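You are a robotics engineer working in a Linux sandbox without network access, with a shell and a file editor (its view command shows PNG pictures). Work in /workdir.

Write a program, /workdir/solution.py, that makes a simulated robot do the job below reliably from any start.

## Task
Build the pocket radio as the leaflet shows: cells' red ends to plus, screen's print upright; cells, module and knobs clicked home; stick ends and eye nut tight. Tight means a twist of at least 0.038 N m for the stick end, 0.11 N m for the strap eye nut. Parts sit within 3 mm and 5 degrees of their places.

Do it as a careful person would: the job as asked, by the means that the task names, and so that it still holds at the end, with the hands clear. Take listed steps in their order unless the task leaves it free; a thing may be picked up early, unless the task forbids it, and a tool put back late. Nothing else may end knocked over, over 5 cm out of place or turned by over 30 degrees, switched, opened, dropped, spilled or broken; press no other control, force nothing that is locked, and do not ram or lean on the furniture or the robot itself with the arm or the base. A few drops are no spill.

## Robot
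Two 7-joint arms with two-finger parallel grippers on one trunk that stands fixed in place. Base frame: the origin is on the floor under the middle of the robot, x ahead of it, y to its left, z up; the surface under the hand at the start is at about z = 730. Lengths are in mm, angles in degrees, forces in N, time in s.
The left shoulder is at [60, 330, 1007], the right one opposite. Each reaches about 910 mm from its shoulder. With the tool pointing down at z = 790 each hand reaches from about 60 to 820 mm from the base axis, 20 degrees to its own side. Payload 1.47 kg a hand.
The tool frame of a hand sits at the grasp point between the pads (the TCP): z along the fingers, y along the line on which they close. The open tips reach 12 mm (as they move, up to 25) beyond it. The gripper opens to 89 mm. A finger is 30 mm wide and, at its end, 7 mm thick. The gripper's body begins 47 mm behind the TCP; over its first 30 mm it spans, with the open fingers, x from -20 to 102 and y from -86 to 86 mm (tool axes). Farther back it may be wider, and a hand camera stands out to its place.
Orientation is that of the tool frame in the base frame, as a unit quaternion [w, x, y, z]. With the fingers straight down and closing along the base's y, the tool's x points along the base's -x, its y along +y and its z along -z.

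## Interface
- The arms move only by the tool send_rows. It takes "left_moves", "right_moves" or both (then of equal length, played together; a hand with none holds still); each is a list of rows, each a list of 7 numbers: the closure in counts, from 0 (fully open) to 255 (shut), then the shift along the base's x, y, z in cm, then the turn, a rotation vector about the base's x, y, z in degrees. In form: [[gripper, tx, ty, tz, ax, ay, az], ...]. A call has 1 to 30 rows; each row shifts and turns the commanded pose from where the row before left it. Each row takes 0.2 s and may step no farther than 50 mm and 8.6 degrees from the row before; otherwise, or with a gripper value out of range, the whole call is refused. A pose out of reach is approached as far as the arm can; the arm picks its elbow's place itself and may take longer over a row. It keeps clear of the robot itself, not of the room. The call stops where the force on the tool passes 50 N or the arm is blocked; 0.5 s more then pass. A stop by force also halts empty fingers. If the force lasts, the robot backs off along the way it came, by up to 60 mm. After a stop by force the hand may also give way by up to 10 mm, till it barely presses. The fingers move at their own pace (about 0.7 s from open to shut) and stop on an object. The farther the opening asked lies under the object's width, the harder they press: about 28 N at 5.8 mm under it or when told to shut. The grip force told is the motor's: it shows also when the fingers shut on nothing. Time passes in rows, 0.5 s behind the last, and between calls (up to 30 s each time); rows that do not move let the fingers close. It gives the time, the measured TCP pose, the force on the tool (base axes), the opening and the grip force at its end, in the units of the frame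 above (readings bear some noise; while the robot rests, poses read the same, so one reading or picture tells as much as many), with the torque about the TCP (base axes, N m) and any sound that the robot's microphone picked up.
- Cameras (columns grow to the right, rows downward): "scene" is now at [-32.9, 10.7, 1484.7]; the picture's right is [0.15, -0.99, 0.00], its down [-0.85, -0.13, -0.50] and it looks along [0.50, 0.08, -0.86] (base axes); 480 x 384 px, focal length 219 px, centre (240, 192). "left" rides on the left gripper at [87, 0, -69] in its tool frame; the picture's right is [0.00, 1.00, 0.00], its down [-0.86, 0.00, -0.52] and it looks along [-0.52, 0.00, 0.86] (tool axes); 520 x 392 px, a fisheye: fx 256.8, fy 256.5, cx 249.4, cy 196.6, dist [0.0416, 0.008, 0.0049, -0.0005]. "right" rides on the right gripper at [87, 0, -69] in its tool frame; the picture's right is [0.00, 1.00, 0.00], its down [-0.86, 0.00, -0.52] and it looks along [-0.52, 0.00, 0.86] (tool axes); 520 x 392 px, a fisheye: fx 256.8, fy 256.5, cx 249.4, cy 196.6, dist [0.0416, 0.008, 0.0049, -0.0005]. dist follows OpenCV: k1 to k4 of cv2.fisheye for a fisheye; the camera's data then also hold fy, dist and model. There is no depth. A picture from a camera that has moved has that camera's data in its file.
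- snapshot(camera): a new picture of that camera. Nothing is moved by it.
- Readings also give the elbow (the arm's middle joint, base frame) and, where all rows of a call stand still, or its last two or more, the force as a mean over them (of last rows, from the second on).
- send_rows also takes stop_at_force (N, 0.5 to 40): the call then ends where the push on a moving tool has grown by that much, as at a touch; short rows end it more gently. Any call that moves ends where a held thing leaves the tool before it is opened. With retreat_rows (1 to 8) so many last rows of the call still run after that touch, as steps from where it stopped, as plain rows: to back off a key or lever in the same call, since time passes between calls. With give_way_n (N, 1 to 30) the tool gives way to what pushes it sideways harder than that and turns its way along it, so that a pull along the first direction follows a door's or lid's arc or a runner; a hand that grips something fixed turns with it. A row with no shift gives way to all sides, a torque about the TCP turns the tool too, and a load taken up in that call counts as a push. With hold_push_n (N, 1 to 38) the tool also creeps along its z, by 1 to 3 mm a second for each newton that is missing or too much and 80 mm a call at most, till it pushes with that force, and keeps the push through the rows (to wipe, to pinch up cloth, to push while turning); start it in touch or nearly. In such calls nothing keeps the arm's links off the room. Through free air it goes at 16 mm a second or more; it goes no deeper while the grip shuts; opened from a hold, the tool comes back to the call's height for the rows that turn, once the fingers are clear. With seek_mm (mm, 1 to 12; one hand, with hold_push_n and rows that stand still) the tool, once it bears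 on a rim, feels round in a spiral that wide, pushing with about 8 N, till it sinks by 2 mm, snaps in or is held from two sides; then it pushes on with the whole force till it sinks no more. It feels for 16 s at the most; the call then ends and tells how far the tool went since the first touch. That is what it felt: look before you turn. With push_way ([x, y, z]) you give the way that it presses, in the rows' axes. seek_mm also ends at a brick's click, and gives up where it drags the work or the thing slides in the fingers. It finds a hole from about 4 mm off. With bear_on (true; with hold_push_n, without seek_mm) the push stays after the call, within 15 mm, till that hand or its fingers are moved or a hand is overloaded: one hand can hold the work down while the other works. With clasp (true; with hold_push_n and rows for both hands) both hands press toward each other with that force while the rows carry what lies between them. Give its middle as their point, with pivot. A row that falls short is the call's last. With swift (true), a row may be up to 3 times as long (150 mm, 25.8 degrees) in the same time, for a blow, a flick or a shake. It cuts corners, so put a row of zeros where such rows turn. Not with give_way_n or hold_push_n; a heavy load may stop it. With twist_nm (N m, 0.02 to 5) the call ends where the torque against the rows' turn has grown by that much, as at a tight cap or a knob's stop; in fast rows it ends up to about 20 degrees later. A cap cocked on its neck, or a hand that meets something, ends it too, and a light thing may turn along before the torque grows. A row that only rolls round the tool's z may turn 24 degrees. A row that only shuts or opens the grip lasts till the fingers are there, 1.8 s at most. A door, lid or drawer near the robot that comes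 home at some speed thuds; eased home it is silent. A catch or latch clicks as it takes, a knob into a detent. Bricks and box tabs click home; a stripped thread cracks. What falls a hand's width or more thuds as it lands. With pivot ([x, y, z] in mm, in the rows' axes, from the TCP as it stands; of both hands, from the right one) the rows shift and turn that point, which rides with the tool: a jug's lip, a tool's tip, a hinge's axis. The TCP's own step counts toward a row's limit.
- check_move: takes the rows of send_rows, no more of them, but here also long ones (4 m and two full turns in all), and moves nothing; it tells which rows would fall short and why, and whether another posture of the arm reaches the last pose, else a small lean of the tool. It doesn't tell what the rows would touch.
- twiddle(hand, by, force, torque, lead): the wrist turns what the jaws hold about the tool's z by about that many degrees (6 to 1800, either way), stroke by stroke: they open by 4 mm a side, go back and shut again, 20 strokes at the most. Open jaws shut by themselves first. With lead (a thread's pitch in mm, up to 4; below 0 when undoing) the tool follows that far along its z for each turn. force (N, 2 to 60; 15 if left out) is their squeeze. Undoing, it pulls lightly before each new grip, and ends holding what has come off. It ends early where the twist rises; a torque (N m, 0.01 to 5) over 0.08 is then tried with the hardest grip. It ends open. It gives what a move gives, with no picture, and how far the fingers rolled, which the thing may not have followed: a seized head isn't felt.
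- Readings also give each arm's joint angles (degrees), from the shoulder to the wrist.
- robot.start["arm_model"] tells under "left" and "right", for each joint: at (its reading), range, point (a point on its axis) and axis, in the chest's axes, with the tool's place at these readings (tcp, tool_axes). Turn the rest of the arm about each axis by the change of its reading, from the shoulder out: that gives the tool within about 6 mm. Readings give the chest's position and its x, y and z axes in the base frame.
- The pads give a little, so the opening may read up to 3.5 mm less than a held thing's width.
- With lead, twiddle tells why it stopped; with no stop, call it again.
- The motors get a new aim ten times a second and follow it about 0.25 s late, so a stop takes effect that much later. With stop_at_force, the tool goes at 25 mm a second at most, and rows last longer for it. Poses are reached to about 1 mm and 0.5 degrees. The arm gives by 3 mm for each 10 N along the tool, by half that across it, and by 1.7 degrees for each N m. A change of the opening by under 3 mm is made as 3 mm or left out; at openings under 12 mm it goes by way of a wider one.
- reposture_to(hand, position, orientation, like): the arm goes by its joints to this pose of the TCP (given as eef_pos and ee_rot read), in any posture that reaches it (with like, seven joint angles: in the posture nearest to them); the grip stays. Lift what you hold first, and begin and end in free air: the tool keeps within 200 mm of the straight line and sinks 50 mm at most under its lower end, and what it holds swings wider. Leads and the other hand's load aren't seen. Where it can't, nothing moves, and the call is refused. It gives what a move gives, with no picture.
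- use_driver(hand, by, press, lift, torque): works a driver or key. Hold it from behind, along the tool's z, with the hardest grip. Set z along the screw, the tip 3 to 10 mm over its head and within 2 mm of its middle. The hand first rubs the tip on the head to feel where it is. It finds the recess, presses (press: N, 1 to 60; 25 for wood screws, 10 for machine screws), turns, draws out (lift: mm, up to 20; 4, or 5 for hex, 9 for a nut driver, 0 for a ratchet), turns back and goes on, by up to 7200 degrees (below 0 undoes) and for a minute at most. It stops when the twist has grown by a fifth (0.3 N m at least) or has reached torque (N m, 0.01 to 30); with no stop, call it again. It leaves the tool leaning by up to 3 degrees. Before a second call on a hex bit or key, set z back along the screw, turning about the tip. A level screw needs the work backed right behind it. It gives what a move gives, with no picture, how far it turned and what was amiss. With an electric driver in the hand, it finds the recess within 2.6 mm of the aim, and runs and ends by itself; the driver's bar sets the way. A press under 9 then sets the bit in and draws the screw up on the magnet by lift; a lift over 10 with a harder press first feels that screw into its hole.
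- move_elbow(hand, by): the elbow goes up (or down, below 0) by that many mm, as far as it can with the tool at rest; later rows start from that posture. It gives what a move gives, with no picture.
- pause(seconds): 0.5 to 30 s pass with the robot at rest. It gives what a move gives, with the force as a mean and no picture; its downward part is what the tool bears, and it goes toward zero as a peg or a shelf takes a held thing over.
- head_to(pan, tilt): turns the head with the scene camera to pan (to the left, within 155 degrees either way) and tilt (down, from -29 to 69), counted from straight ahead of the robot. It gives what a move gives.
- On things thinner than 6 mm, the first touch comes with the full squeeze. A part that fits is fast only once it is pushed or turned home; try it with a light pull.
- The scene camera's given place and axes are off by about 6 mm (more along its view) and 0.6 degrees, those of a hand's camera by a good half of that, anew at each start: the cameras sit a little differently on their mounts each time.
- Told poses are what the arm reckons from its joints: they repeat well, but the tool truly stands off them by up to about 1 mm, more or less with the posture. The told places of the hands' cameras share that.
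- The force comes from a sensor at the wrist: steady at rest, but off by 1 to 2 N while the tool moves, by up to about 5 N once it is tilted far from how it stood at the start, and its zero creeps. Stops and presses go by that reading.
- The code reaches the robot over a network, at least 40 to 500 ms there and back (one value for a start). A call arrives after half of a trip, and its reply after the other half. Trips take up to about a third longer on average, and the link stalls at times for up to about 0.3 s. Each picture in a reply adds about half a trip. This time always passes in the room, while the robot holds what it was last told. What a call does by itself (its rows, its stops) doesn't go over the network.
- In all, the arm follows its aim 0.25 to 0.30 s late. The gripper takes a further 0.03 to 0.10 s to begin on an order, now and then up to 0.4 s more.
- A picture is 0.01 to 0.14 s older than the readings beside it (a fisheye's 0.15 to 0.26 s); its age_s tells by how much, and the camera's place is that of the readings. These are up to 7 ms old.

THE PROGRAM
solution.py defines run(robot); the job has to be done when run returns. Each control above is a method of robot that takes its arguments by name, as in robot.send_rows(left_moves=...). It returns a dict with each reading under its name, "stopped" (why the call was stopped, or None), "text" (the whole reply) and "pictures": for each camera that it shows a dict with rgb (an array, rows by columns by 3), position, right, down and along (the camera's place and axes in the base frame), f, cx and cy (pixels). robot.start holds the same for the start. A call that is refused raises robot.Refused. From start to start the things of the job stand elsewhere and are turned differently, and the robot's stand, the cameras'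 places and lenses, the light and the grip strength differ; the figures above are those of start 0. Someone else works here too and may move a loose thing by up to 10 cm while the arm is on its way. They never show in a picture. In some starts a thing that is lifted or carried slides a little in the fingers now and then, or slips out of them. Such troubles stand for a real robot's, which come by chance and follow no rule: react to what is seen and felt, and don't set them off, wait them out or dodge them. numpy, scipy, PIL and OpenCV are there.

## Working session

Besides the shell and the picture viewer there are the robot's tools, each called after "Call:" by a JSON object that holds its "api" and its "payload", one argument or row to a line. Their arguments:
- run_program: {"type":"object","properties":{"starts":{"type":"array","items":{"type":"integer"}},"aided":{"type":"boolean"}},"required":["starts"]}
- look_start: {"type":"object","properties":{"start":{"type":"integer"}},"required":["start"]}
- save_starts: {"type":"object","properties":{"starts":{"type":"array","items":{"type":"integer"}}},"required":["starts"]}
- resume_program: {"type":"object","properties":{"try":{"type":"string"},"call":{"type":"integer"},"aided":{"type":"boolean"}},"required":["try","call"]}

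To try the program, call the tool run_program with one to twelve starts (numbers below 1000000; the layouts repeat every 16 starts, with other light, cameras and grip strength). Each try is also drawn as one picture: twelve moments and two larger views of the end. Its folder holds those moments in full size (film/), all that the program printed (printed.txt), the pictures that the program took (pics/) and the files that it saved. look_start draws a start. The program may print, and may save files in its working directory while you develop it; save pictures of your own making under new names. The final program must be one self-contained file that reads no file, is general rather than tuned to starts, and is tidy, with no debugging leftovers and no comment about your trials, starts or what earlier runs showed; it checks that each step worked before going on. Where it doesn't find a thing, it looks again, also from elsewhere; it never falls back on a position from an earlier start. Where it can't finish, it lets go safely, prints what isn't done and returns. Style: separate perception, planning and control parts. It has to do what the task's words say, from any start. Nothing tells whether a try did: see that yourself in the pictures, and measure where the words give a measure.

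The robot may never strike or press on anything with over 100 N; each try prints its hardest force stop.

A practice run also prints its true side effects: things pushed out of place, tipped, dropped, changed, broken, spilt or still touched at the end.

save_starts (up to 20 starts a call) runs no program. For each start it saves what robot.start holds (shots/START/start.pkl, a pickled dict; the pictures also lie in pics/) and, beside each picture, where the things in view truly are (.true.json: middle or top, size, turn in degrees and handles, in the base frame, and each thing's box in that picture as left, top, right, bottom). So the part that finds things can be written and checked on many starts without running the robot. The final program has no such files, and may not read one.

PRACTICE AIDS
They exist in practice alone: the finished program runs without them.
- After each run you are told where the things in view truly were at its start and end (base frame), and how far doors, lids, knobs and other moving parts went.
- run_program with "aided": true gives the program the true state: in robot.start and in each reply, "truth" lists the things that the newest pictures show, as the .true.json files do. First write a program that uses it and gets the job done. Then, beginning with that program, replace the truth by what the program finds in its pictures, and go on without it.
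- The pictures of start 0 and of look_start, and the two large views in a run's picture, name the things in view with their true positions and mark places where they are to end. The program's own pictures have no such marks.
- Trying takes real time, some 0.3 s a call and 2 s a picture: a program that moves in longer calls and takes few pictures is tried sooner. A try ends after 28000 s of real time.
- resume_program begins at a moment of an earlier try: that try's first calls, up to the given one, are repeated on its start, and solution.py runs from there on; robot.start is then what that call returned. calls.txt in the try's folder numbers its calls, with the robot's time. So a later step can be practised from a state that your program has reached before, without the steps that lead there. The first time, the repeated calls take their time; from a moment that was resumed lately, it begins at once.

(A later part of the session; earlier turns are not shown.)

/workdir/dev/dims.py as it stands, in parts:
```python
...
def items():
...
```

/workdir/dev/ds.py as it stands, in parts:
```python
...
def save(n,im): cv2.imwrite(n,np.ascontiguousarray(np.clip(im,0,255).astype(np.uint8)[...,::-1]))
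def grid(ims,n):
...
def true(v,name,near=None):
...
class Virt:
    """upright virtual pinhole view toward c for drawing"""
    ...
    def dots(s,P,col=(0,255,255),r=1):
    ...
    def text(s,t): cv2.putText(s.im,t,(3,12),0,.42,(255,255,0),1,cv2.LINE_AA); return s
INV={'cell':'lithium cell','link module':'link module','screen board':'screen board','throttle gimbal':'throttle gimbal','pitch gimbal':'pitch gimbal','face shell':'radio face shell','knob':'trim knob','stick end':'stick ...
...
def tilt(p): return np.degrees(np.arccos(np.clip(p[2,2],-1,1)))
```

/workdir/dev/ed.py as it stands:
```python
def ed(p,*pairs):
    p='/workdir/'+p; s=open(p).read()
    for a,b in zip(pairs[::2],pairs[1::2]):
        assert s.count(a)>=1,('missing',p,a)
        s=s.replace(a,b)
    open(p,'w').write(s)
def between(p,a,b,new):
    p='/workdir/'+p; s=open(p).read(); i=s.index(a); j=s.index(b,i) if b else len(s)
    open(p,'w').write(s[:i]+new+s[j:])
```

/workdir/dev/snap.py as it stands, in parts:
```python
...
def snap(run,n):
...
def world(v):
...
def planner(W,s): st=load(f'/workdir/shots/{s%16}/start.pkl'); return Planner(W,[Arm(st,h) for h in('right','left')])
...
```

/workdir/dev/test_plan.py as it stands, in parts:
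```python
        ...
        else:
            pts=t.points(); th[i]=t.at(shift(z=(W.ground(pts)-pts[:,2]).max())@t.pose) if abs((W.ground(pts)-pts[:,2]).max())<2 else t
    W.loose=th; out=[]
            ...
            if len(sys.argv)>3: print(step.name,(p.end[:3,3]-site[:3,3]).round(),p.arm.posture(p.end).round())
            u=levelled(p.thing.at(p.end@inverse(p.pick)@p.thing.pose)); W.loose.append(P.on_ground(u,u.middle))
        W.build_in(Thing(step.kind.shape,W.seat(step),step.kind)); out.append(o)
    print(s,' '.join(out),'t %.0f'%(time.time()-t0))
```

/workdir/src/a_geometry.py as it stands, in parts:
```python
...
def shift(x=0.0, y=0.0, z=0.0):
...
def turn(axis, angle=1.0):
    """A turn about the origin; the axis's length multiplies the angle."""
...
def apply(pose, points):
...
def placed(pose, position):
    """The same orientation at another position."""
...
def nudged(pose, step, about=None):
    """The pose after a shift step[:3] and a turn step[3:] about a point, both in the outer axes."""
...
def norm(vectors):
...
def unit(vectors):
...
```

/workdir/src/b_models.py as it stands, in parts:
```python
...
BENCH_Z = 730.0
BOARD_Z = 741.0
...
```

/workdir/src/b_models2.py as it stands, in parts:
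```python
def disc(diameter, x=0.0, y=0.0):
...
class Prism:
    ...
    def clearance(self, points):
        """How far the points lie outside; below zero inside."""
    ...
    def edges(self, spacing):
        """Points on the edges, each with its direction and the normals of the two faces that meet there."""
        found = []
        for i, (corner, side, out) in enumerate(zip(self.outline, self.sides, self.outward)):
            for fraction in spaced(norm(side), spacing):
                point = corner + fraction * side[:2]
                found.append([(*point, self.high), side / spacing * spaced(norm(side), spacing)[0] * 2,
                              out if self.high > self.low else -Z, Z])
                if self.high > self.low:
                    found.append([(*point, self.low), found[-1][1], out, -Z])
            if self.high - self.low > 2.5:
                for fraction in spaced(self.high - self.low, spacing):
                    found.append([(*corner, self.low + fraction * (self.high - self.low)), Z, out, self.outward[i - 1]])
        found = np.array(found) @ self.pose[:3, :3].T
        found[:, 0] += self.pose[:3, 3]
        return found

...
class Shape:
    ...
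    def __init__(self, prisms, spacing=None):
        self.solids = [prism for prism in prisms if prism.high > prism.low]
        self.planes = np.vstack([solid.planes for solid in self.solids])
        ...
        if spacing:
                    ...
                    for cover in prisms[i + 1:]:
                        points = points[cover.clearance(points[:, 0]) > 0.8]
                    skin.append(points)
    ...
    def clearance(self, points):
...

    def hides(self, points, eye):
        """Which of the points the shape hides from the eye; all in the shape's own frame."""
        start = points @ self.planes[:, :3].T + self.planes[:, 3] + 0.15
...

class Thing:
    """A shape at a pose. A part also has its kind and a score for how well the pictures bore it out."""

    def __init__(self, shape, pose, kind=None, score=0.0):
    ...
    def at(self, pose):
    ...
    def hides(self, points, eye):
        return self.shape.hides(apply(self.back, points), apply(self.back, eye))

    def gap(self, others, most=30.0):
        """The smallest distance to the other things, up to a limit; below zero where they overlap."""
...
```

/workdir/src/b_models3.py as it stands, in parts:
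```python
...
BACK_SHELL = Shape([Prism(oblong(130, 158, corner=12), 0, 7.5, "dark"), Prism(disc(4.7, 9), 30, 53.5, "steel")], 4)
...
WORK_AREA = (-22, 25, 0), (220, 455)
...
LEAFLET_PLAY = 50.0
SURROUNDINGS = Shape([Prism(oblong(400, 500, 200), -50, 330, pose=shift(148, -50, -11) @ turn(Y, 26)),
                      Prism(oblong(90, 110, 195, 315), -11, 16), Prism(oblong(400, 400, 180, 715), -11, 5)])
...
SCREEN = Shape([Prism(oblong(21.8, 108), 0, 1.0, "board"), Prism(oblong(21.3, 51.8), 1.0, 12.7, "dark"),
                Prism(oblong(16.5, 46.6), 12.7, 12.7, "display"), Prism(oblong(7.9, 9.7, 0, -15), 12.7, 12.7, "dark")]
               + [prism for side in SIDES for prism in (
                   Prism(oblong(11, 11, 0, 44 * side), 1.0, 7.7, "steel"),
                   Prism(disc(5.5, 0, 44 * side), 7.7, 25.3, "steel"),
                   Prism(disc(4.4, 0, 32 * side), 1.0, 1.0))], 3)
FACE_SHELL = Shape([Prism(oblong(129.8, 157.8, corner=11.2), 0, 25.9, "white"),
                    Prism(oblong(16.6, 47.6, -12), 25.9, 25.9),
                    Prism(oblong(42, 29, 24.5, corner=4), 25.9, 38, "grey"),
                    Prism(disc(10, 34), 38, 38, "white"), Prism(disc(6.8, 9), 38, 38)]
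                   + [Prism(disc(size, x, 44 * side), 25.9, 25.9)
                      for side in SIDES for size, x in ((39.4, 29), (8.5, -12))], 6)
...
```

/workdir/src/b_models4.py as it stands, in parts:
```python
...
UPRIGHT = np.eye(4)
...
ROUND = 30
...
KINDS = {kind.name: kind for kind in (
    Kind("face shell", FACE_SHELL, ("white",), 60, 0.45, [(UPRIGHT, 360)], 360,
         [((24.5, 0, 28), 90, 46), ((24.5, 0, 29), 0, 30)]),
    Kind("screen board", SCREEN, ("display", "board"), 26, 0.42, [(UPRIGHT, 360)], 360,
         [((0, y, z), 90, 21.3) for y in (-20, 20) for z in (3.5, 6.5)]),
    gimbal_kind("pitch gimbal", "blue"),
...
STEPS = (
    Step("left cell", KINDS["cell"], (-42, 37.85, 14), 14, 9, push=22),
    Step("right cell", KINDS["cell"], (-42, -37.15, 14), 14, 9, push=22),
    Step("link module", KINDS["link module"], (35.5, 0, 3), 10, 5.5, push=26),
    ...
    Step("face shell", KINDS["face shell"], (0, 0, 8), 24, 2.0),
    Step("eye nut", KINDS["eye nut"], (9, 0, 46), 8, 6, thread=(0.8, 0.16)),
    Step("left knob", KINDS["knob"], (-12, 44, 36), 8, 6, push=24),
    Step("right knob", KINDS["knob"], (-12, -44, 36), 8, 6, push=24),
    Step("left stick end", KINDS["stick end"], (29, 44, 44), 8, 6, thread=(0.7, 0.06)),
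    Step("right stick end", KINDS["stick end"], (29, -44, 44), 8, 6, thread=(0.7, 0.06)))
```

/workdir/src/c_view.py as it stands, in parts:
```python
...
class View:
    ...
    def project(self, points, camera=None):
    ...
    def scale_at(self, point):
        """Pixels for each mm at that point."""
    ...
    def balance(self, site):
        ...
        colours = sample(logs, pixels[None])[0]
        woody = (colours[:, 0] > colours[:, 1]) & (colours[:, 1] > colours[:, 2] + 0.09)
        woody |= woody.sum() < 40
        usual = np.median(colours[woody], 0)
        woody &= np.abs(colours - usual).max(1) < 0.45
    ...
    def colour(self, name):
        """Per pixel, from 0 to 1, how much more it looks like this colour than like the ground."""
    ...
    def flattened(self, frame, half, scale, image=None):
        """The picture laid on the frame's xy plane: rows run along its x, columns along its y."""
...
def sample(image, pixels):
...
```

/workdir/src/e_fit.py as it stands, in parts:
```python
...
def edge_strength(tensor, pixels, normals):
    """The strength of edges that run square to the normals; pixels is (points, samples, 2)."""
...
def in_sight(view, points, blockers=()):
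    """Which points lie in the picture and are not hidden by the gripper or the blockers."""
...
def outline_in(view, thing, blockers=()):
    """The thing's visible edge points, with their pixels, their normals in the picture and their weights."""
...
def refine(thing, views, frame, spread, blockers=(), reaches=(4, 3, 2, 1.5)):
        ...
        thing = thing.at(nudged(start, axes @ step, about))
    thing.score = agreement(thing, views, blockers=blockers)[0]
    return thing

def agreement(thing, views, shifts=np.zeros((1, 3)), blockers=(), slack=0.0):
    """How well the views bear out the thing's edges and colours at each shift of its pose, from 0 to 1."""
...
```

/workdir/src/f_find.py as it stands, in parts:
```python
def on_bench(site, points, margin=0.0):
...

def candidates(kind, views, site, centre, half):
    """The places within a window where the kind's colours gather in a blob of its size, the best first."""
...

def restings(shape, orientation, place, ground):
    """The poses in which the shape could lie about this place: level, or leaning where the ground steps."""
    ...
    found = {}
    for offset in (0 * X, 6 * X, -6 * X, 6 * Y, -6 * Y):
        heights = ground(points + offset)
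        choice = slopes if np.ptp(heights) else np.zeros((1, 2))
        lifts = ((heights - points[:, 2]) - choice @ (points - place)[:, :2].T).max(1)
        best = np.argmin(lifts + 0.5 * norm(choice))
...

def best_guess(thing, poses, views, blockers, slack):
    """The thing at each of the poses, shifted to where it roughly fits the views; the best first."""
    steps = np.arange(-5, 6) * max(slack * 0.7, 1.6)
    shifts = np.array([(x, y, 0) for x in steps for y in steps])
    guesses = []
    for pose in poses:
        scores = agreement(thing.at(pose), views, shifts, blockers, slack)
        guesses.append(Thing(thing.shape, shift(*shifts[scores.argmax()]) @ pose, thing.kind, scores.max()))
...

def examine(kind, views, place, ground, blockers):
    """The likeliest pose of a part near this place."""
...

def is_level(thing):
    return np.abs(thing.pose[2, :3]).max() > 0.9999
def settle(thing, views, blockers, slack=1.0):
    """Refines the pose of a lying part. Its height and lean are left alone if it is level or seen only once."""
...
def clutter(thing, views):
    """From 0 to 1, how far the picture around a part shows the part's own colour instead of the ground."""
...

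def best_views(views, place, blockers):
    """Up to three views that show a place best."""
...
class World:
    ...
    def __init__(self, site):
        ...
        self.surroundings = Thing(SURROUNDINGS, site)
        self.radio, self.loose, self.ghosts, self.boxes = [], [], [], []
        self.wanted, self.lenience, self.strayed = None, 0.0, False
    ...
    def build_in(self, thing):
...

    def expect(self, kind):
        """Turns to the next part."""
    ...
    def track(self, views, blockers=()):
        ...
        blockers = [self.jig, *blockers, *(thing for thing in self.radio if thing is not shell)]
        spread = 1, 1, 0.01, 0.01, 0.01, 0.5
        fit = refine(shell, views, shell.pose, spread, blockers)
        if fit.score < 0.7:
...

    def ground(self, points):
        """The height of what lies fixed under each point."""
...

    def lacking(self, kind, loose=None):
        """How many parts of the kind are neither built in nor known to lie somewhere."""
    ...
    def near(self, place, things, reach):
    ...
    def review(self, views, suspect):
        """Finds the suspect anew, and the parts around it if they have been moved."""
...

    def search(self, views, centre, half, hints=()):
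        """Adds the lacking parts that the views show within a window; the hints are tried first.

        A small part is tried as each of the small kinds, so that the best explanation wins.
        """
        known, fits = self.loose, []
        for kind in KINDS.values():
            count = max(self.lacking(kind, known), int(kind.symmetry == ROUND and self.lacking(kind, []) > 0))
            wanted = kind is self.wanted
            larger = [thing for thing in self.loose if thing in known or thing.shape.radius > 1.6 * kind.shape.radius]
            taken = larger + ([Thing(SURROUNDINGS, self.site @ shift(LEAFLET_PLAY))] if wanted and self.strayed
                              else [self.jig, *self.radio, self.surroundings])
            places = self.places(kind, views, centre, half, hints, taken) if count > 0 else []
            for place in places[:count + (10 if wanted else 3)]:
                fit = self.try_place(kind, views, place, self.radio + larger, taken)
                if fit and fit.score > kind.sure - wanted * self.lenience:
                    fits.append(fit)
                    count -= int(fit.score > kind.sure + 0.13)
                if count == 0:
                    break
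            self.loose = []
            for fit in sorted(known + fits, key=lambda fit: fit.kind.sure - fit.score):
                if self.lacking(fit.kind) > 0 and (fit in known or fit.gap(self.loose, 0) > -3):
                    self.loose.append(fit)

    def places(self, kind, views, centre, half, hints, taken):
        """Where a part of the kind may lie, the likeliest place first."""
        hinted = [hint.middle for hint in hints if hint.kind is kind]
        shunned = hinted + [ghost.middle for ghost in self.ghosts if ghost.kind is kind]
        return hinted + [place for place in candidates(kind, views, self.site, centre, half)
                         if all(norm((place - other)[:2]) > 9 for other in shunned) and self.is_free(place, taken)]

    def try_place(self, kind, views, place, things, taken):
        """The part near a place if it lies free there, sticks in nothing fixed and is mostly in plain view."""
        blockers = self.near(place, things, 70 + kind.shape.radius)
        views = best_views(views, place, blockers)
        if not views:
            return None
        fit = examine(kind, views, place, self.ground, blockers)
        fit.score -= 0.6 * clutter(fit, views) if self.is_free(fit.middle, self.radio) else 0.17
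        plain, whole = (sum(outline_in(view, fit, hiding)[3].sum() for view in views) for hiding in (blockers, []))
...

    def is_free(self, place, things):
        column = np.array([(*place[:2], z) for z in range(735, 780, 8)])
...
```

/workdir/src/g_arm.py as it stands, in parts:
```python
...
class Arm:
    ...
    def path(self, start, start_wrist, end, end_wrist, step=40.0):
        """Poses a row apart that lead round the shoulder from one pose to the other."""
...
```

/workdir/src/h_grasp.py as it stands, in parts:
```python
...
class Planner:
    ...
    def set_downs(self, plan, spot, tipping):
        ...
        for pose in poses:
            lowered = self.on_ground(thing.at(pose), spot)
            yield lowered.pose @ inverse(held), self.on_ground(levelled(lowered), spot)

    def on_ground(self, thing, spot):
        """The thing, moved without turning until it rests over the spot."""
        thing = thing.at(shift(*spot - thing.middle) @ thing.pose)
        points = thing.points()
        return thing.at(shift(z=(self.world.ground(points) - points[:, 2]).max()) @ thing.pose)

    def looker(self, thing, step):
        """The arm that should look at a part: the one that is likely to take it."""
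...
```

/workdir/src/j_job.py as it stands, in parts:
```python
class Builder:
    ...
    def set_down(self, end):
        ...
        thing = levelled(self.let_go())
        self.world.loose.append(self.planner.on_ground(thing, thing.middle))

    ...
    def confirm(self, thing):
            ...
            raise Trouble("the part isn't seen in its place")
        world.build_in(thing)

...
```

```bash
cd /workdir && for s in 45 47; do cat runs/016_start$s/log.txt | awk '/LEFT STICK/{f=1} /RIGHT STICK/{f=0} f' | tac | awk '/took/{print; exit} 1' | tac | cut -c1-175 | head -16; done; grep -B3 -A3 "fell short\|found no way" runs/016_start4[36]/log.txt | cut -c18-200
```

```text
1458 #806     took left builds open +14 w 12.2 off [0.5 0.  0.9] [ 20.  32.  -1. 107.   1.  41.  73.]
1462 #809      fit_in_hand p189 d [-0.  -0.  -0.5] [-0. -0.  0.] stick end [672.3  19.4 813. ] y0 t0 sc0.75 | err [ 0.3  0.4 -0. ] y107.0 t1
1462 #809      fit_in_hand p189 d [-0.  -0.  -3.4] [-0. -0.  0.] stick end [672.3  19.4 812.9] y0 t0 sc0.75 | err [ 0.3  0.4 -0.1] y107.0 t1
1462 #809      fit_in_hand p189 d [ 0.  -0.   3.4] [ 0.  0. -0.] stick end [672.4  19.4 803. ] y0 t0 sc0.59 | err [  0.4   0.4 -10. ] y107.0 t1
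1462 #809      fit_in_hand p189 d [ 0.  -0.   3.5] [ 0.  0. -0.] stick end [672.4  19.4 799.9] y0 t0 sc0.61 | err [  0.4   0.4 -13.1] y107.0 t1
1462 #809      fit_in_hand p189 d [-0.  -0.   2.2] [-0. -0.  0.] stick end [672.4  19.4 813.2] y0 t0 sc0.77 | err [0.4 0.4 0.2] y107.0 t1
1462 #809      track p189 d [ 0.6 -0.2  0. ] [-0.   0.   0.1] face shell [644.  -25.8 768. ] y0 t0 sc0.90 | err [1.  0.2 0. ] y-90.0 t0
1469 #814       send 3 at [671.9, 18.1, 819.5] F [0.2, 0.5, -0.7] T [-0.03, 0.02, 0.01] w 12.2   stopped in row 4 (left hand): TOUCH
1469 #814       height 5.9 [-0.   0.3]
1497 #815       twid 0.06 at [672.1, 17.5, 819.5] F [0.0, 0.1, 0.4] T [-0.02, 0.0, 0.0] w 20.2  540.0 
1534 #816       twid 0.06 at [672.3, 18.0, 819.0] F [0.0, -0.1, 0.0] T [0.01, 0.0, 0.0] w 19.1  540.0 
1572 #818       twid 0.06 at [670.7, 18.5, 818.9] F [0.1, 0.1, -0.2] T [-0.03, 0.01, 0.01] w 19.1  540.0 
1594 #820       twid 0.06 at [672.3, 18.8, 818.3] F [0.0, -0.1, 0.1] T [0.01, 0.0, 0.01] w 19.1  63.0 the twist at the wrist rose to the torque asked for
1605 #821       twid 0.06 at [672.5, 18.9, 818.3] F [-0.2, -0.2, 0.3] T [0.03, -0.03, 0.0] w 19.1  2.0 the twist at the wrist rose to the torque asked for
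1617 #830      track p191 d [-0.6  0.9 -0. ] [-0.  -0.  -0.1] face shell [643.3 -25.  768. ] y0 t0 sc0.94 | err [0.3 0.  0. ] y-90.0 t0
1617 #830      confirm p191 d [ 0.1  0.8 -0.3] [2.  0.7 0.1] stick end [672.5  19.5 793.4] y0 t2 sc0.86 | err [ 0.5  0.5 -0.6] y-159.0 t0
934 #513     took left builds open +14 w 12.6 off [ 0.9 -0.2 -0.2] [ 30.  22.  -2. 124.   1.  34.  91.]
939 #516      fit_in_hand p93 d [-0.   0.  -0.5] [ 0.  0. -0.] stick end [572.6 -83.3 812.1] y-0 t0 sc0.68 | err [-0.4  0.7  0.1] y45.0 t1
939 #516      fit_in_hand p93 d [-0.   0.  -3.5] [ 0.  0. -0.] stick end [572.6 -83.3 812. ] y-0 t0 sc0.68 | err [-0.4  0.7  0. ] y45.0 t1
939 #516      fit_in_hand p93 d [ 0.  -0.   3.2] [-0.  0.  0.] stick end [572.6 -83.3 802.4] y-0 t0 sc0.58 | err [-0.4  0.7 -9.6] y45.0 t1
939 #516      fit_in_hand p93 d [0.  0.  0.4] [-0.  0.  0.] stick end [572.6 -83.3 802.1] y-0 t0 sc0.57 | err [-0.4  0.7 -9.9] y45.0 t1
939 #516      fit_in_hand p93 d [0.  0.  2.4] [ 0. -0. -0.] stick end [572.6 -83.3 812.2] y-0 t0 sc0.69 | err [-0.4  0.7  0.2] y45.0 t1
939 #516      track p93 d [-0.3 -0.1 -0. ] [-0.   0.   0.1] face shell [ 543.2 -125.8  768. ] y-0 t0 sc0.92 | err [0.2 0.2 0. ] y-90.0 t0
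942 #519       send 3 at [572.9, -81.3, 820.3] F [-0.2, 0.0, -2.3] T [0.04, 0.09, -0.02] w 12.6   stopped in row 4 (left hand): TOUCH
942 #519       height 5.4 [-0.   0.4]
971 #520       twid 0.06 at [572.6, -80.8, 823.6] F [0.2, -0.9, 0.6] T [0.14, 0.05, -0.02] w 19.2  540.0 
1009 #522       twid 0.06 at [572.1, -80.7, 819.4] F [0.6, -0.5, 0.3] T [0.08, 0.1, -0.01] w 19.2  540.0 
1048 #524       twid 0.06 at [572.6, -81.2, 818.4] F [0.5, -0.4, 0.8] T [0.07, 0.09, -0.02] w 19.2  540.0 
1071 #526       twid 0.06 at [572.8, -82.1, 817.8] F [0.4, -0.8, 0.5] T [0.13, 0.07, -0.01] w 19.2  93.0 the twist at the wrist rose to the torque asked for
1082 #527       twid 0.06 at [572.8, -82.2, 818.0] F [0.1, -0.9, 0.4] T [0.14, 0.03, -0.01] w 19.2  1.0 the twist at the wrist rose to the torque asked for
1094 #536      track p95 d [-0.8  0.2 -0. ] [-0.   0.  -0.1] face shell [ 542.4 -125.6  768. ] y-0 t0 sc0.95 | err [-0.6  0.4 -0. ] y-90.0 t0
1094 #536      confirm p95 d [ 0.2  0.5 -0.9] [ 1.5  0.4 -0.2] stick end [571.9 -81.4 792.8] y-0 t2 sc0.88 | err [-0.1 -0.4 -1.2] y129.0 t0
log.txt-1098 #561     hover p107 [-0.3 -1.8 -0. ] stick end [403.6 139.8 747.3] y77 t90 sc0.68 | err [-0.4 -2.2  0.3] y168.0 t90
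log.txt-1106 #567       align [0.6 0.1 0.6] [-0.5  0.  -0.1]
log.txt-1107 #568     took left moves open +10 w 12.4 off [-2.5  0.4  0. ] [ 26.   8.  -3. 146.  35.  27.  69.]
log.txt:1109 #569 !!! the arm fell short
log.txt-1115 #572       send 3 at [406.9, 154.3, 769.4] F [0.5, 0.6, 0.2] T [-0.1, 0.06, -0.01] w 12.4   stopped in row 11 (left hand): TOUCH
log.txt-1129 #581      mark 2.94 [-0.2 -1.  -0. ]
log.txt-1129 #581 RIGHT STICK END p109 stick end [405.2 143.4 747.2] y78 t90 sc0.81 | err [ 0.2 -0.6  0.2] y167.0 t90

log.txt-335 #218      track p48 d [0.  0.4 0. ] [0.  0.  0.1] shell [642.2 -23.4 767.7] y0 t0 sc0.81
log.txt-335 #218      confirm p48 d [-0.1  0.3  1.2] [0.  0.5 0.2] screen board [630.2 -23.2 772.8] y0 t1 sc0.76 | err [-0.8  0.8  0.8] y-90.0 t0
log.txt-343 #224 THROTTLE GIMBAL p50 throttle gimbal [ 758.6 -369.1  759.5] y19 t15 sc0.82 | err [ 0.6  0.9 -0.5] y-160.0 t16
log.txt:348 #225 !!! the arm found no way
log.txt-355 #228     hover p51 [ 0.  -0.1 -0. ] throttle gimbal [ 758.6 -369.1  759.5] y20 t15 sc0.87 | err [ 0.6  0.9 -0.5] y-160.0 t16
log.txt-362 #230     took right moves open +14 w 46.0 off [ 0.6  0.1 -0. ] [  8.  70. -30.  47.  30.  69.  56.]
log.txt-370 #233       send 3 at [541.0, -304.3, 768.4] F [-0.3, -0.1, 0.8] T [0.0, -0.07, 0.02] w 46.0   stopped in row 11 (right hand): TOUCH
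```

```bash
cd /workdir && python3 - <<'E'
import sys; sys.path.insert(0,'dev')
from ed import *
ed('src/c_view.py',
"""        woody = (colours[:, 0] > colours[:, 1]) & (colours[:, 1] > colours[:, 2] + 0.09)
        woody |= woody.sum() < 40
""","""        warmth = colours[:, 0] - colours[:, 2]
        woody = (colours[:, 0] > colours[:, 1]) & (colours[:, 1] > colours[:, 2] + 0.09)
        woody &= warmth > 0.53 * np.percentile(np.r_[warmth[woody], 0], 80)
        woody |= woody.sum() < 40
""")
ed('src/b_models4.py','(-42, 37.85, 14)','(-42, 38.3, 14)','(-42, -37.15, 14)','(-42, -37.8, 14)',
 '(9, 0, 46), 8, 6,','(9, 0, 46), 8, 6.6,','36), 8, 6,','36), 8, 5.2,','44), 8, 6,','44), 8, 5.2,')
E
python3 /tmp/t.py >/dev/null; cat > /tmp/t.py <<'E'
import sys; sys.path.insert(0,'/workdir/dev')
from snap import *
V=[snap('016_start45',n) for n in range(70,78)]; W=world(V[-1]); K=KINDS['face shell']
C=candidates(K,V,W.site,apply(W.site,WORK_AREA[0]),WORK_AREA[1]); print(np.round(C[:5]))
fit=W.try_place(K,V,C[0],W.radio,W.radio); print(fit.middle,fit.score)
E
python3 /tmp/t.py; ls runs/016_start41 | grep snap | sed -n '130,143p' | tr '\n' ' '; python3 dev/show.py 016_start41:133 016_start41:134 016_start41:135 016_start41:136 >/dev/null
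```

```text
[[714. 247. 760.]
 [823. -69. 760.]
 [822.  81. 760.]]
[691.71 235.06 759.98] 0.8088085507992139
snap_130_right_view.pkl snap_131_right_view.pkl snap_132_right_view.pkl snap_133_right_view.pkl snap_134_right_view.pkl snap_135_right_view.pkl snap_136_right_view.pkl snap_137_right_view.pkl snap_138_left_view.pkl snap_139_left_view.pkl snap_140_left_view.pkl snap_141_left_view.pkl snap_142_left_view.pkl snap_143_left_view.pkl 
```

View /workdir/pics/tmp.png

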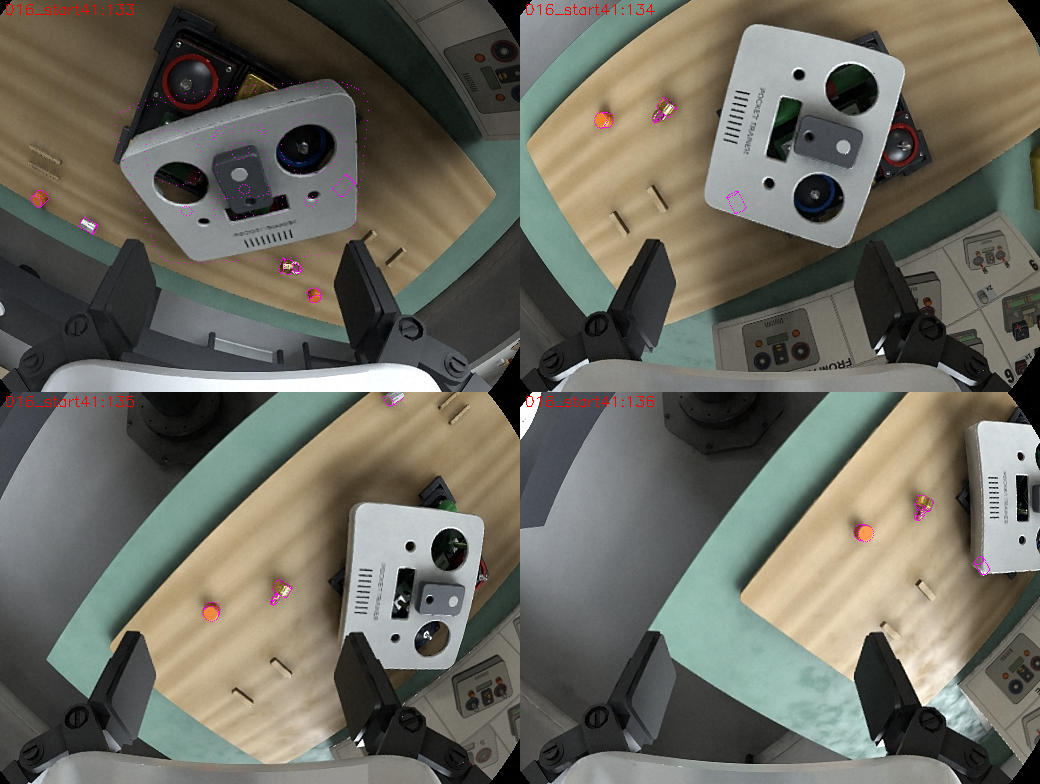

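```bash
cd /workdir && cp -r src /tmp/src_016 && grep -n "boxes\|bear_on\|\.ground\b\|ground(" src/*.py dev/*.py | cut -c1-140; python3 - <<'E'
import sys; sys.path.insert(0,'dev')
from ed import *
between('src/b_models2.py','    def hides(self, points, eye):\n        """Which of the points the shape','\n\nclass Thing','''    def first_hits(self, starts, ends, inset=0.0):
        """At what fraction of each stretch the shape begins, or infinity if the stretch misses it."""
        start = starts @ self.planes[:, :3].T + self.planes[:, 3] + inset
        rate = (ends - starts) @ self.planes[:, :3].T
        crossing = -start / np.where(np.abs(rate) < 1e-9, 1e-9, rate)
        enter = np.maximum(np.maximum.reduceat(np.where(rate <= -1e-9, crossing, 0.0), self.firsts, 1), 0)
        leave = np.minimum(np.minimum.reduceat(np.where(rate > -1e-9, crossing, 1.0), self.firsts, 1), 1)
        return np.where(enter < leave, enter, np.inf).min(1)
''')
ed('src/b_models2.py','''        return self.shape.hides(apply(self.back, points), apply(self.back, eye))
''','''        return self.shape.first_hits(apply(self.back, points), apply(self.back, eye), 0.15) < 1

    def top(self, points):
        """The thing's height over each point; that of the bench where it isn't there."""
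        low, high = (apply(self.back, points * (1, 1, 0) + (0, 0, z)) for z in (BENCH_Z, BENCH_Z + 100))
        return BENCH_Z + 100 * np.maximum(1 - self.shape.first_hits(high, low), 0)
''')
f='src/f_find.py'
between(f,'def candidates(','def restings(','''def candidates(kind, views, site, centre, half, lift=0.0):
    """The places within a window where the kind's colours gather in a blob of its size, each with its strength."""
    frame = placed(site, (*centre[:2], BOARD_Z + lift + kind.shape.middle[2]))
    half = np.add(half, 2 * kind.blob) // 2 * 2
    cells = np.stack(np.meshgrid(*(np.arange(-h, h + 1, 8.0) for h in half), [0.0], indexing="ij"), -1)
    points = apply(frame, cells.reshape(-1, 3))
    totals, cover = 0.0, 0.02
    for view in views:
        weight = in_sight(view, points) * on_bench(site, points, 8) * unit(view.camera[:3, 3] - points)[:, 2] ** 4
        maps = np.dstack([view.flattened(frame, half, 0.5, view.colour(name)) for name in kind.colours])
        weight = cv2.resize(weight.reshape(cells.shape[:2]), maps.shape[1::-1])[..., None]
        totals, cover = totals + weight * maps, cover + weight
    main, *beside = np.moveaxis(totals / cover, -1, 0)
    inner, outer = (cv2.GaussianBlur(main, (0, 0), kind.blob * factor) for factor in (0.35, 0.9))
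    response = inner - outer
    for layer in beside:
        response *= np.tanh(cv2.GaussianBlur(layer, (0, 0), 0.6 * kind.blob) / 0.05)
    tops = np.argwhere((response >= cv2.dilate(response, np.ones((kind.blob | 1,) * 2))) & (response > 0.015))
    return [(apply(frame, (*top * 2 - half, 0)), response[tuple(top)]) for top in tops
            if (np.abs(top * 2 - half) <= half - 2 * kind.blob + 2).all()]


def ground_under(points, supports):
    return np.max([thing.top(points) for thing in supports], 0)


''')
ed(f,'def restings(shape, orientation, place, ground):','def restings(shape, orientation, place, supports):',
'''    for offset in (0 * X, 6 * X, -6 * X, 6 * Y, -6 * Y):
        heights = ground(points + offset)
        choice = slopes if np.ptp(heights) else np.zeros((1, 2))
''','''    nearby = np.vstack([points + 6 * offset for offset in (0 * X, X, -X, Y, -Y)])
    for heights in ground_under(nearby, supports).reshape(5, -1):
        choice = slopes if np.ptp(heights) > 0.1 else np.zeros((1, 2))
''',
'def best_guess(thing, poses, views, blockers, slack):','def best_guess(thing, poses, views, blockers, slack, lifts=(0,)):',
'np.array([(x, y, 0) for x in steps for y in steps])','np.array(list(itertools.product(steps, steps, lifts)))')
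between(f,'def examine(','def is_level(','''def examine(kind, views, place, supports, blockers, rough):
    """The likeliest pose of a part near this place. On rough ground, other heights and leans are tried as well."""
    shape, slack = kind.shape, max(kind.shape.radius / 12, 1.5)
    poses = [pose for rest, period in kind.rests for yaw in range(0, max(period, 1), 10 if shape.radius > 20 else 20)
             for pose in restings(shape, turn(Z, yaw) @ rest, place, supports)]
    thing = Thing(shape, UPRIGHT, kind)
    guesses = best_guess(thing, poses, views, blockers, slack)[:5]
    if rough:
        poses = [nudged(guess.pose, np.r_[0, 0, 0, lean, 0], guess.middle)
                 for guess in best_guess(thing, poses, views, blockers, slack, (-14, -7, 0, 7, 14))[:4]
                 for lean in np.r_[[(1, 1)], disc(24)[::3], disc(50)[1::3]]]
        guesses += best_guess(thing, poses, views, blockers, slack, (-4, 0, 4))[:5]
    fits = [settle(guess, views, blockers, slack) for guess in guesses]
    return settle(max(fits, key=lambda fit: fit.score + 0.015 * is_level(fit)), views, blockers)


''')
ed(f,'''def best_views(''','''def exposure(thing, views, blockers):
    """What share of the thing's outline in the views is not hidden by the blockers."""
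    plain, whole = (sum(outline_in(view, thing, hiding)[3].sum() for view in views) for hiding in (blockers, []))
    return plain / (whole + 1e-9)


def best_views(''')
between(f,'        self.radio, self.loose, self.ghosts, self.boxes','    def expect(','''        self.radio, self.loose, self.ghosts = [Thing(BACK_SHELL, site)], [], []
        self.wanted, self.lenience, self.strayed = None, 0.0, False

''')
ed(f,'''        spread = 1, 1, 0.01, 0.01, 0.01, 0.5
''','''        if exposure(shell, views, blockers) < 0.15:
            return
        spread = 1, 1, 0.01, 0.01, 0.01, 0.5
''')
between(f,'    def ground(self','    def lacking(','''    def on_ground(self, thing, spot):
        """The thing, moved without turning until it rests over the spot."""
        thing = thing.at(shift(*spot - thing.middle) @ thing.pose)
        points = thing.points()
        return thing.at(shift(z=(ground_under(points, self.floor + self.radio) - points[:, 2]).max()) @ thing.pose)

''')
between(f,'    def search(self','    def is_free(','''    def search(self, views, centre, half, hints=()):
        """Adds the lacking parts that the views show within a window; the hints are tried first.

        A small part is tried as each of the small kinds, so that the best explanation wins.
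        """
        known, fits = self.loose, []
        for kind in KINDS.values():
            count = max(self.lacking(kind, known), int(kind.symmetry == ROUND and self.lacking(kind, []) > 0))
            wanted = kind is self.wanted
            larger = [thing for thing in self.loose if thing in known or thing.shape.radius > 1.6 * kind.shape.radius]
            places = self.places(kind, views, centre, half, hints, self.radio + larger) if count > 0 else []
            for place in places[:count + (10 if wanted else 3)]:
                fit = self.try_place(kind, views, place, self.radio + larger)
                if fit and fit.score > kind.sure - wanted * self.lenience:
                    fits.append(fit)
                    count -= int(fit.score > kind.sure + 0.13)
                if count == 0:
                    break
            self.loose = []
            for fit in sorted(known + fits, key=lambda fit: fit.kind.sure - fit.score):
                if self.lacking(fit.kind) > 0 and (fit in known or not overlaps(fit, self.loose)):
                    self.loose.append(fit)

    def is_astray(self, kind):
        return self.strayed and kind is self.wanted

    def barred(self, kind, things):
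        """The things on or in which a part of the kind cannot lie."""
        if self.is_astray(kind):
            return [Thing(SURROUNDINGS, self.site @ shift(LEAFLET_PLAY))]
        return [self.jig, self.surroundings, *things]

    def places(self, kind, views, centre, half, hints, things):
        """Where a part of the kind may lie, the likeliest place first."""
        blobs = candidates(kind, views, self.site, centre, half)
        for lift in (18, 36) if self.is_astray(kind) else ():
            blobs += [blob for blob in candidates(kind, views, self.site, centre, half, lift)
                      if not self.is_free(blob[0], things)]
        places = [hint.middle for hint in hints if hint.kind is kind]
        ghosts, barred = [ghost.middle for ghost in self.ghosts if ghost.kind is kind], self.barred(kind, things)
        for place, _ in sorted(blobs, key=lambda blob: -blob[1]):
            if all(norm((place - other)[:2]) > 9 for other in places + ghosts) and self.is_free(place, barred):
                places.append(place)
        return places

    def try_place(self, kind, views, place, things):
        """The part near a place if it lies free there, sticks in no other thing and is mostly in plain view."""
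        blockers = self.near(place, things, 70 + kind.shape.radius)
        views = best_views(views, place, blockers)
        if not views:
            return None
        beneath = self.near(place, things, 0.5 * kind.shape.radius) if self.is_astray(kind) else []
        fit = examine(kind, views, place, self.floor + beneath, blockers, bool(beneath))
        fit.score -= 0.6 * clutter(fit, views) if self.is_free(fit.middle, things) else 0.17
        barred = self.barred(kind, things)
        free = self.is_free(fit.middle, barred) and not overlaps(fit, barred + things[1:])
        return fit if free and exposure(fit, views, blockers) > 0.5 else None

''')
ed(f,'''def best_views(''','''def overlaps(thing, others):
    """Whether a part would stick in one of the others; the hollow face shell may lie over built-in parts."""
    return thing.gap([other for other in others if thing.shape is not FACE_SHELL or other.kind is None], 0) < -3


def best_views(''')
ed('src/j_job.py','world.build_in(thing)','world.radio.append(thing)','self.planner.on_ground(','self.world.on_ground(')
between('src/h_grasp.py','    def on_ground(self','    def looker(','')
ed('src/h_grasp.py','self.on_ground(','self.world.on_ground(')
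ed('dev/snap.py','W.build_in(','W.radio.append(')
ed('dev/test_plan.py','W.build_in(','W.radio.append(','P.on_ground(','W.on_ground(','W.ground(pts)','ground_under(pts,W.floor)')
ed('src/b_models4.py','("display", "board"), 26, 0.42, [(UPRIGHT, 360)], 360,','("display", "board"), 26, 0.42, [(UPRIGHT, 360), (turn(Y, 92), 360), (turn(Y, -92), 360)], 360,')
E
cat > /tmp/t.py <<'E'
import sys; sys.path.insert(0,'/workdir/dev')
from snap import *
import time
for run,ns,k,half in (('016_start41',(132,133),'face shell',0),('016_start41',range(134,142),'face shell',1),('016_start40',(41,42),'screen board',0),('016_start40',range(43,51),'screen board',1)):
    V=[snap(run,n) for n in ns]; W=world(V[-1]); K=KINDS[k]; W.wanted=K; W.strayed=True; t0=time.time()
    sus=[t for t in W.loose if t.kind is K]; tr=true(V[-1],INV[k]) or true(V[0],INV[k])
    if sus: W.review(V,sus[0])
    else: W.search(V,apply(W.site,WORK_AREA[0]),WORK_AREA[1])
    print(run,bool(sus),tr['centre'],tr['tilt'],[(t.middle.round(1),round(tilt(t.pose)),round(t.score,2)) for t in W.loose if t.kind is K],'%.0fs'%(time.time()-t0))
E
OMP_NUM_THREADS=1 python3 /tmp/t.py
```

```text
src/c_view.py:18:        self.tints, self.ground, self.likeness = None, None, {}
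src/c_view.py:63:        self.ground = self.density(*COLOURS["wood"]) + self.density(*COLOURS["mat"]) + 2.0
src/c_view.py:70:                    self.ground += 0.4 * self.density(mat, COLOURS["mat"][1])
src/c_view.py:80:            self.likeness[name] = own / (own + self.ground)
src/f_find.py:38:        heights = ground(points + offset)
src/f_find.py:103:        values.append((view.colour(thing.kind.colours[0])[ring] + 2 / view.ground[ring]) / 2)
src/f_find.py:126:        self.radio, self.loose, self.ghosts, self.boxes = [], [], [], []
src/f_find.py:129:            self.bear_on(thing)
src/f_find.py:132:    def bear_on(self, thing):
src/f_find.py:137:                self.boxes.append((corners.min(0), corners.max(0)))
src/f_find.py:141:        self.bear_on(thing)
src/f_find.py:171:    def ground(self, points):
src/f_find.py:173:        local, (low, high) = apply(inverse(self.site), points)[:, None, :2], np.moveaxis(self.boxes, 1, 0)
src/f_find.py:237:        fit = examine(kind, views, place, self.ground, blockers)
src/h_grasp.py:229:            lowered = self.on_ground(thing.at(pose), spot)
src/h_grasp.py:230:            yield lowered.pose @ inverse(held), self.on_ground(levelled(lowered), spot)
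src/h_grasp.py:232:    def on_ground(self, thing, spot):
src/h_grasp.py:236:        return thing.at(shift(z=(self.world.ground(points) - points[:, 2]).max()) @ thing.pose)
src/j_job.py:219:        self.world.loose.append(self.planner.on_ground(thing, thing.middle))
src/j_job.py:335:                self.world.loose.append(thing if self.is_caught(thing) else self.planner.on_ground(thing, thing.middle))
dev/colours.py:10:        g=apply(site,[(x,y,0) for x in range(-235,130,15) for y in range(-420,450,15) if abs(x)>95 or abs(y)>110]); g[:,2]
dev/colours.py:17:            t=settle(t,[v],W.ground,[],2); P=apply(t.pose,t.shape.skin[:,0]); ok=((unit(v.camera[:3,3]-P)*(t.shape.skin[:,
dev/test_plan.py:23:            pts=t.points(); th[i]=t.at(shift(z=(W.ground(pts)-pts[:,2]).max())@t.pose) if abs((W.ground(pts)-pts[:,2]).m
dev/test_plan.py:38:            u=levelled(p.thing.at(p.end@inverse(p.pick)@p.thing.pose)); W.loose.append(P.on_ground(u,u.middle))
016_start41 True [623.0, -57.0, 782.0] 12 [(array([623.4, -56.7, 781.4]), 12, np.float64(0.78))] 10s
016_start41 False [623.0, -57.0, 782.0] 12 [(array([623.5, -56.4, 781.3]), 12, np.float64(0.79))] 13s
016_start40 True [483.0, -230.0, 751.0] 93 [(array([613.5, -42.1, 741.1]), 84, np.float64(0.65))] 15s
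016_start40 False [483.0, -230.0, 751.0] 93 [(array([ 492.2, -250.1,  751.9]), 95, np.float64(0.5))] 52s
```

```bash
cd /workdir && cat > dev/draw.py <<'E'
from snap import *
def draw(V,things,name='/workdir/pics/tmp.png',at=None,size=150,px=300,n=4):
    ims=[]
    for t in things:
        for v in V:
            w=Virt(v,t.middle if at is None else at,max(size if at is not None else 0,t.shape.radius*2.8,60),px); P=outline_in(v,t)[0]
            if len(P): w.dots(P,(255,0,255),.8)
            ims.append(w.text('%s %.2f t%.0f'%(t.kind.name[:6],t.score,tilt(t.pose))).im)
    save(name,grid(ims,min(n,len(ims))))
E
cat > /tmp/t.py <<'E'
import sys; sys.path.insert(0,'/workdir/dev')
from draw import *
V=[snap('016_start40',n) for n in (41,42)]; W=world(V[-1]); K=KINDS['screen board']; W.wanted=K; W.strayed=True
sus=[t for t in W.loose if t.kind is K][0]; W.loose.remove(sus); print(sus.middle); F=[]
for p in W.places(K,V,sus.middle,(140,140),[sus],W.radio+W.loose)[:8]:
    f=W.try_place(K,V,p,W.radio+W.loose); print(p.round(),f and (f.middle.round(),round(f.score,2),round(tilt(f.pose))))
    if f: F.append(f)
F.sort(key=lambda f:-f.score); draw(V,F[:4])
E
OMP_NUM_THREADS=1 python3 /tmp/t.py
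```

```text
[ 525.91 -160.59  753.82]
[ 526. -161.  754.] None
[ 499. -272.  754.] (array([ 492., -251.,  753.]), np.float64(0.51), 94)
[648. -51. 754.] (array([613., -42., 741.]), np.float64(0.65), 84)
[ 472. -190.  754.] (array([ 474., -211.,  752.]), np.float64(0.53), 94)
[634. -51. 772.] (array([612., -44., 749.]), np.float64(0.63), 84)
```

View /workdir/pics/tmp.png

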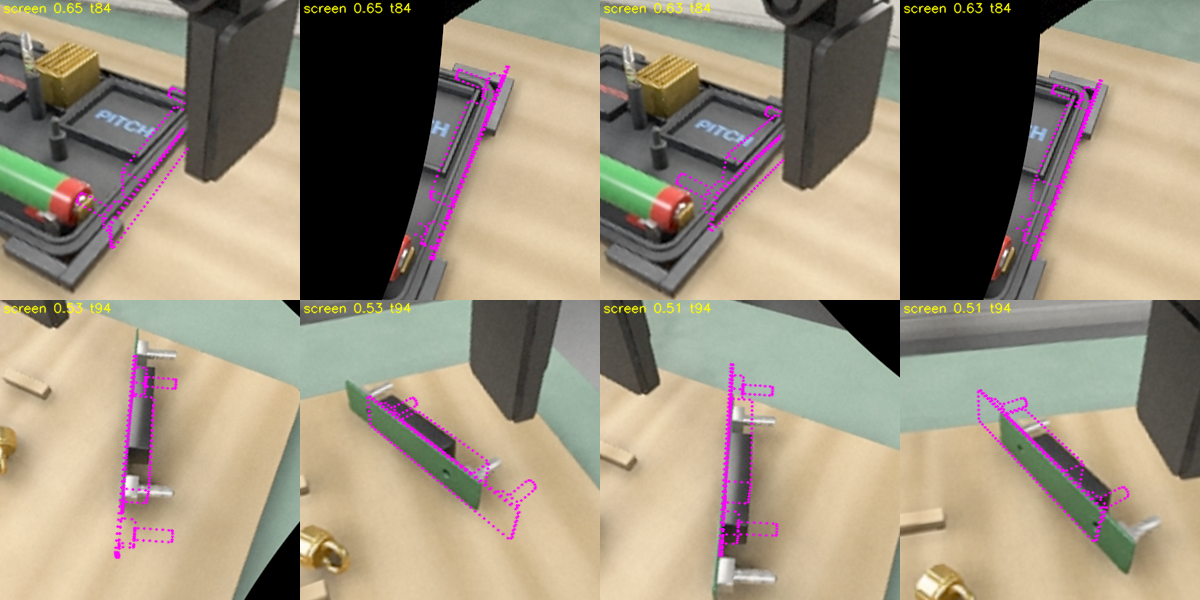

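```bash
cd /workdir && python3 - <<'E'
import sys; sys.path.insert(0,'dev')
from ed import *
ed('src/b_models2.py','''        if self.high - self.low > 2.5:
            found += [[(*point, self.low), -Z] for point in caps]
''','''        if self.high > self.low:
            found += [[(*point, self.low), -Z] for point in caps]
        if self.high - self.low > 2.5:
''','points = points[cover.clearance(points[:, 0]) > 0.8]','points = points[cover.clearance(points[:, 0] + 0.3 * points[:, 1]) > 0.8]')
between('src/e_fit.py','def agreement(',None,'''def slides_in(view, thing, shifts):
    return view.project(thing.middle + shifts) - view.project(thing.middle)


def colour_samples(thing, views, blockers=(), shifts=np.zeros((1, 3))):
    """For each of the thing's colours, how much its visible spots look like it at each shift of the pose."""
    shape, samples = thing.shape, {}
    skin, outward = apply(thing.pose, shape.skin[:, 0]), shape.skin[:, 1] @ thing.pose[:3, :3].T
    for view in views:
        chosen = np.flatnonzero((unit(view.camera[:3, 3] - skin) * outward).sum(1) > 0.25)
        chosen = chosen[in_sight(view, skin[chosen], [thing, *blockers])]
        for name in set(shape.colours[chosen]):
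            pixels = view.project(skin[chosen[shape.colours[chosen] == name]])[:, None] + slides_in(view, thing, shifts)
            samples.setdefault(name, []).append(sample(view.colour(name), pixels))
    return {name: np.vstack(parts) for name, parts in samples.items()}


def agreement(thing, views, blockers=(), shifts=np.zeros((1, 3)), slack=0.0):
    """How well the views bear out the thing's edges and colours at each shift of its pose, from 0 to 1."""
    edges, most = np.zeros(len(shifts)), 5.0
    for view in views:
        _, pixels, normals, weights = outline_in(view, thing, blockers)
        if len(pixels):
            tensor = view.tensor(round(0.5 * slack * view.scale_at(thing.middle)))
            strengths = edge_strength(tensor, pixels[:, None] + slides_in(view, thing, shifts), normals)
            edges, most = edges + weights @ np.tanh(strengths / 0.06), most + weights.sum()
    colours = list(colour_samples(thing, views, blockers, shifts).values())
    if not colours:
        return np.zeros(len(shifts))
    return 0.6 * edges / most + 0.4 * np.average([c.mean(0) for c in colours], 0, [len(c) ** 0.5 for c in colours])
''')
ed('src/e_fit.py','agreement(thing, views, blockers=blockers)','agreement(thing, views, blockers)')
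f='src/f_find.py'
ed(f,'agreement(thing.at(pose), views, shifts, blockers, slack)','agreement(thing.at(pose), views, blockers, shifts, slack)',
'''    guesses = best_guess(thing, poses, views, blockers, slack)[:5]
''','''    guesses = best_guess(thing, poses, views, blockers, slack)[:5]
    if shape is SCREEN:
        slid = [guess.pose @ shift(y=y) for guess in guesses for y in (-36, -18, 0, 18, 36)]
        guesses = best_guess(thing, slid, views, blockers, slack)[:5]
''',
'''        fit.score -= 0.6 * clutter(fit, views) if self.is_free(fit.middle, things) else 0.17
        barred = self.barred(kind, things)
        free = self.is_free(fit.middle, barred) and not overlaps(fit, barred + things[1:])
''','''        if self.is_free(fit.middle, things):
            fit.score -= 0.6 * clutter(fit, views)
        else:
            fit.score -= 0.45 - 0.37 * trueness(fit, views, blockers)
        barred = self.barred(kind, things)
        free = self.is_free(fit.middle, barred) and not overlaps(fit, self.floor[:2] + barred + things[1:])
''',
'''def exposure(''','''def trueness(thing, views, blockers):
    """From 0 to 1, how well a part shows the colours that give its kind away."""
    samples = colour_samples(thing, views, blockers)
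    return min((samples[name].mean() for name in thing.kind.colours if name in samples), default=0.0)


def exposure(''')
E
cat > /tmp/t.py <<'E'
import sys; sys.path.insert(0,'/workdir/dev')
from snap import *
import time
for run,ns,k,half in (('016_start41',(132,133),'face shell',0),('016_start40',(41,42),'screen board',0),('016_start40',range(43,51),'screen board',1),('016_start40',range(51,59),'screen board',1)):
    V=[snap(run,n) for n in ns]; W=world(V[-1]); K=KINDS[k]; W.wanted=K; W.strayed=True; t0=time.time()
    sus=[t for t in W.loose if t.kind is K]; tr=true(V[-1],INV[k]) or true(V[0],INV[k])
    if sus: W.review(V,sus[0])
    else: W.search(V,apply(W.site,WORK_AREA[0]),WORK_AREA[1])
    print(run,bool(sus),tr['centre'],tr['tilt'],[(t.middle.round(1),round(tilt(t.pose)),round(t.score,2)) for t in W.loose if t.kind is K],'%.0fs'%(time.time()-t0))
E
OMP_NUM_THREADS=1 python3 /tmp/t.py; cat dev/test_survey.py
```

```text
016_start41 True [623.0, -57.0, 782.0] 12 [(array([623.4, -56.7, 781.4]), 12, np.float64(0.86))] 10s
016_start40 True [483.0, -230.0, 751.0] 93 [(array([ 482.5, -230.1,  751.7]), 95, np.float64(0.89))] 15s
016_start40 False [483.0, -230.0, 751.0] 93 [(array([ 483.6, -230.1,  751.5]), 95, np.float64(0.8))] 28s
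016_start40 False [483.0, -230.0, 751.0] 93 [(array([ 482.9, -229.9,  751.9]), 93, np.float64(0.75))] 20s
import sys; sys.path.insert(0,'/workdir/dev')
from ds import *
import time
res={}; bad=[]; out={}
for s in range(int(sys.argv[1]),16,2):
    V=cviews(s,'survey'); site=V[0].shell; t0=time.time()
    for v in V: v.balance(site)
    T={(t['name'],tuple(t['centre'])):t for v in V for t in v.truth}
    W=World(site); W.search(V,apply(site,WORK_AREA[0]),WORK_AREA[1]); out[s]=[(t.kind.name,t.pose) for t in W.loose]
    for t in W.loose:
        k=t.kind.name; e=min(norm(t.middle-np.array(c)) for (n,c) in T if n==INV[k])
        if e>6: print(s,k,'sc %.2f e %.0f'%(t.score,e),(t.middle-site[:3,3]).round()); bad+=[Virt(min(V,key=lambda v:norm(v.camera[:3,3]-t.middle)),t.middle,80,160).text(f'{s} {k} {e:.0f}').im]
    print(s,'t %.0f'%(time.time()-t0),' '.join('%s%.2f'%(t.kind.name[:2],t.score) for t in sorted(W.loose,key=lambda t:t.kind.name)).replace('0.','.'),[k for k,K in KINDS.items() if W.lacking(K)])
pickle.dump(out,open(f'/workdir/dev/survey{sys.argv[1]}.pkl','wb'))
if bad: save(f'/workdir/pics/s{sys.argv[1]}.png',grid(bad[:32],8))
```

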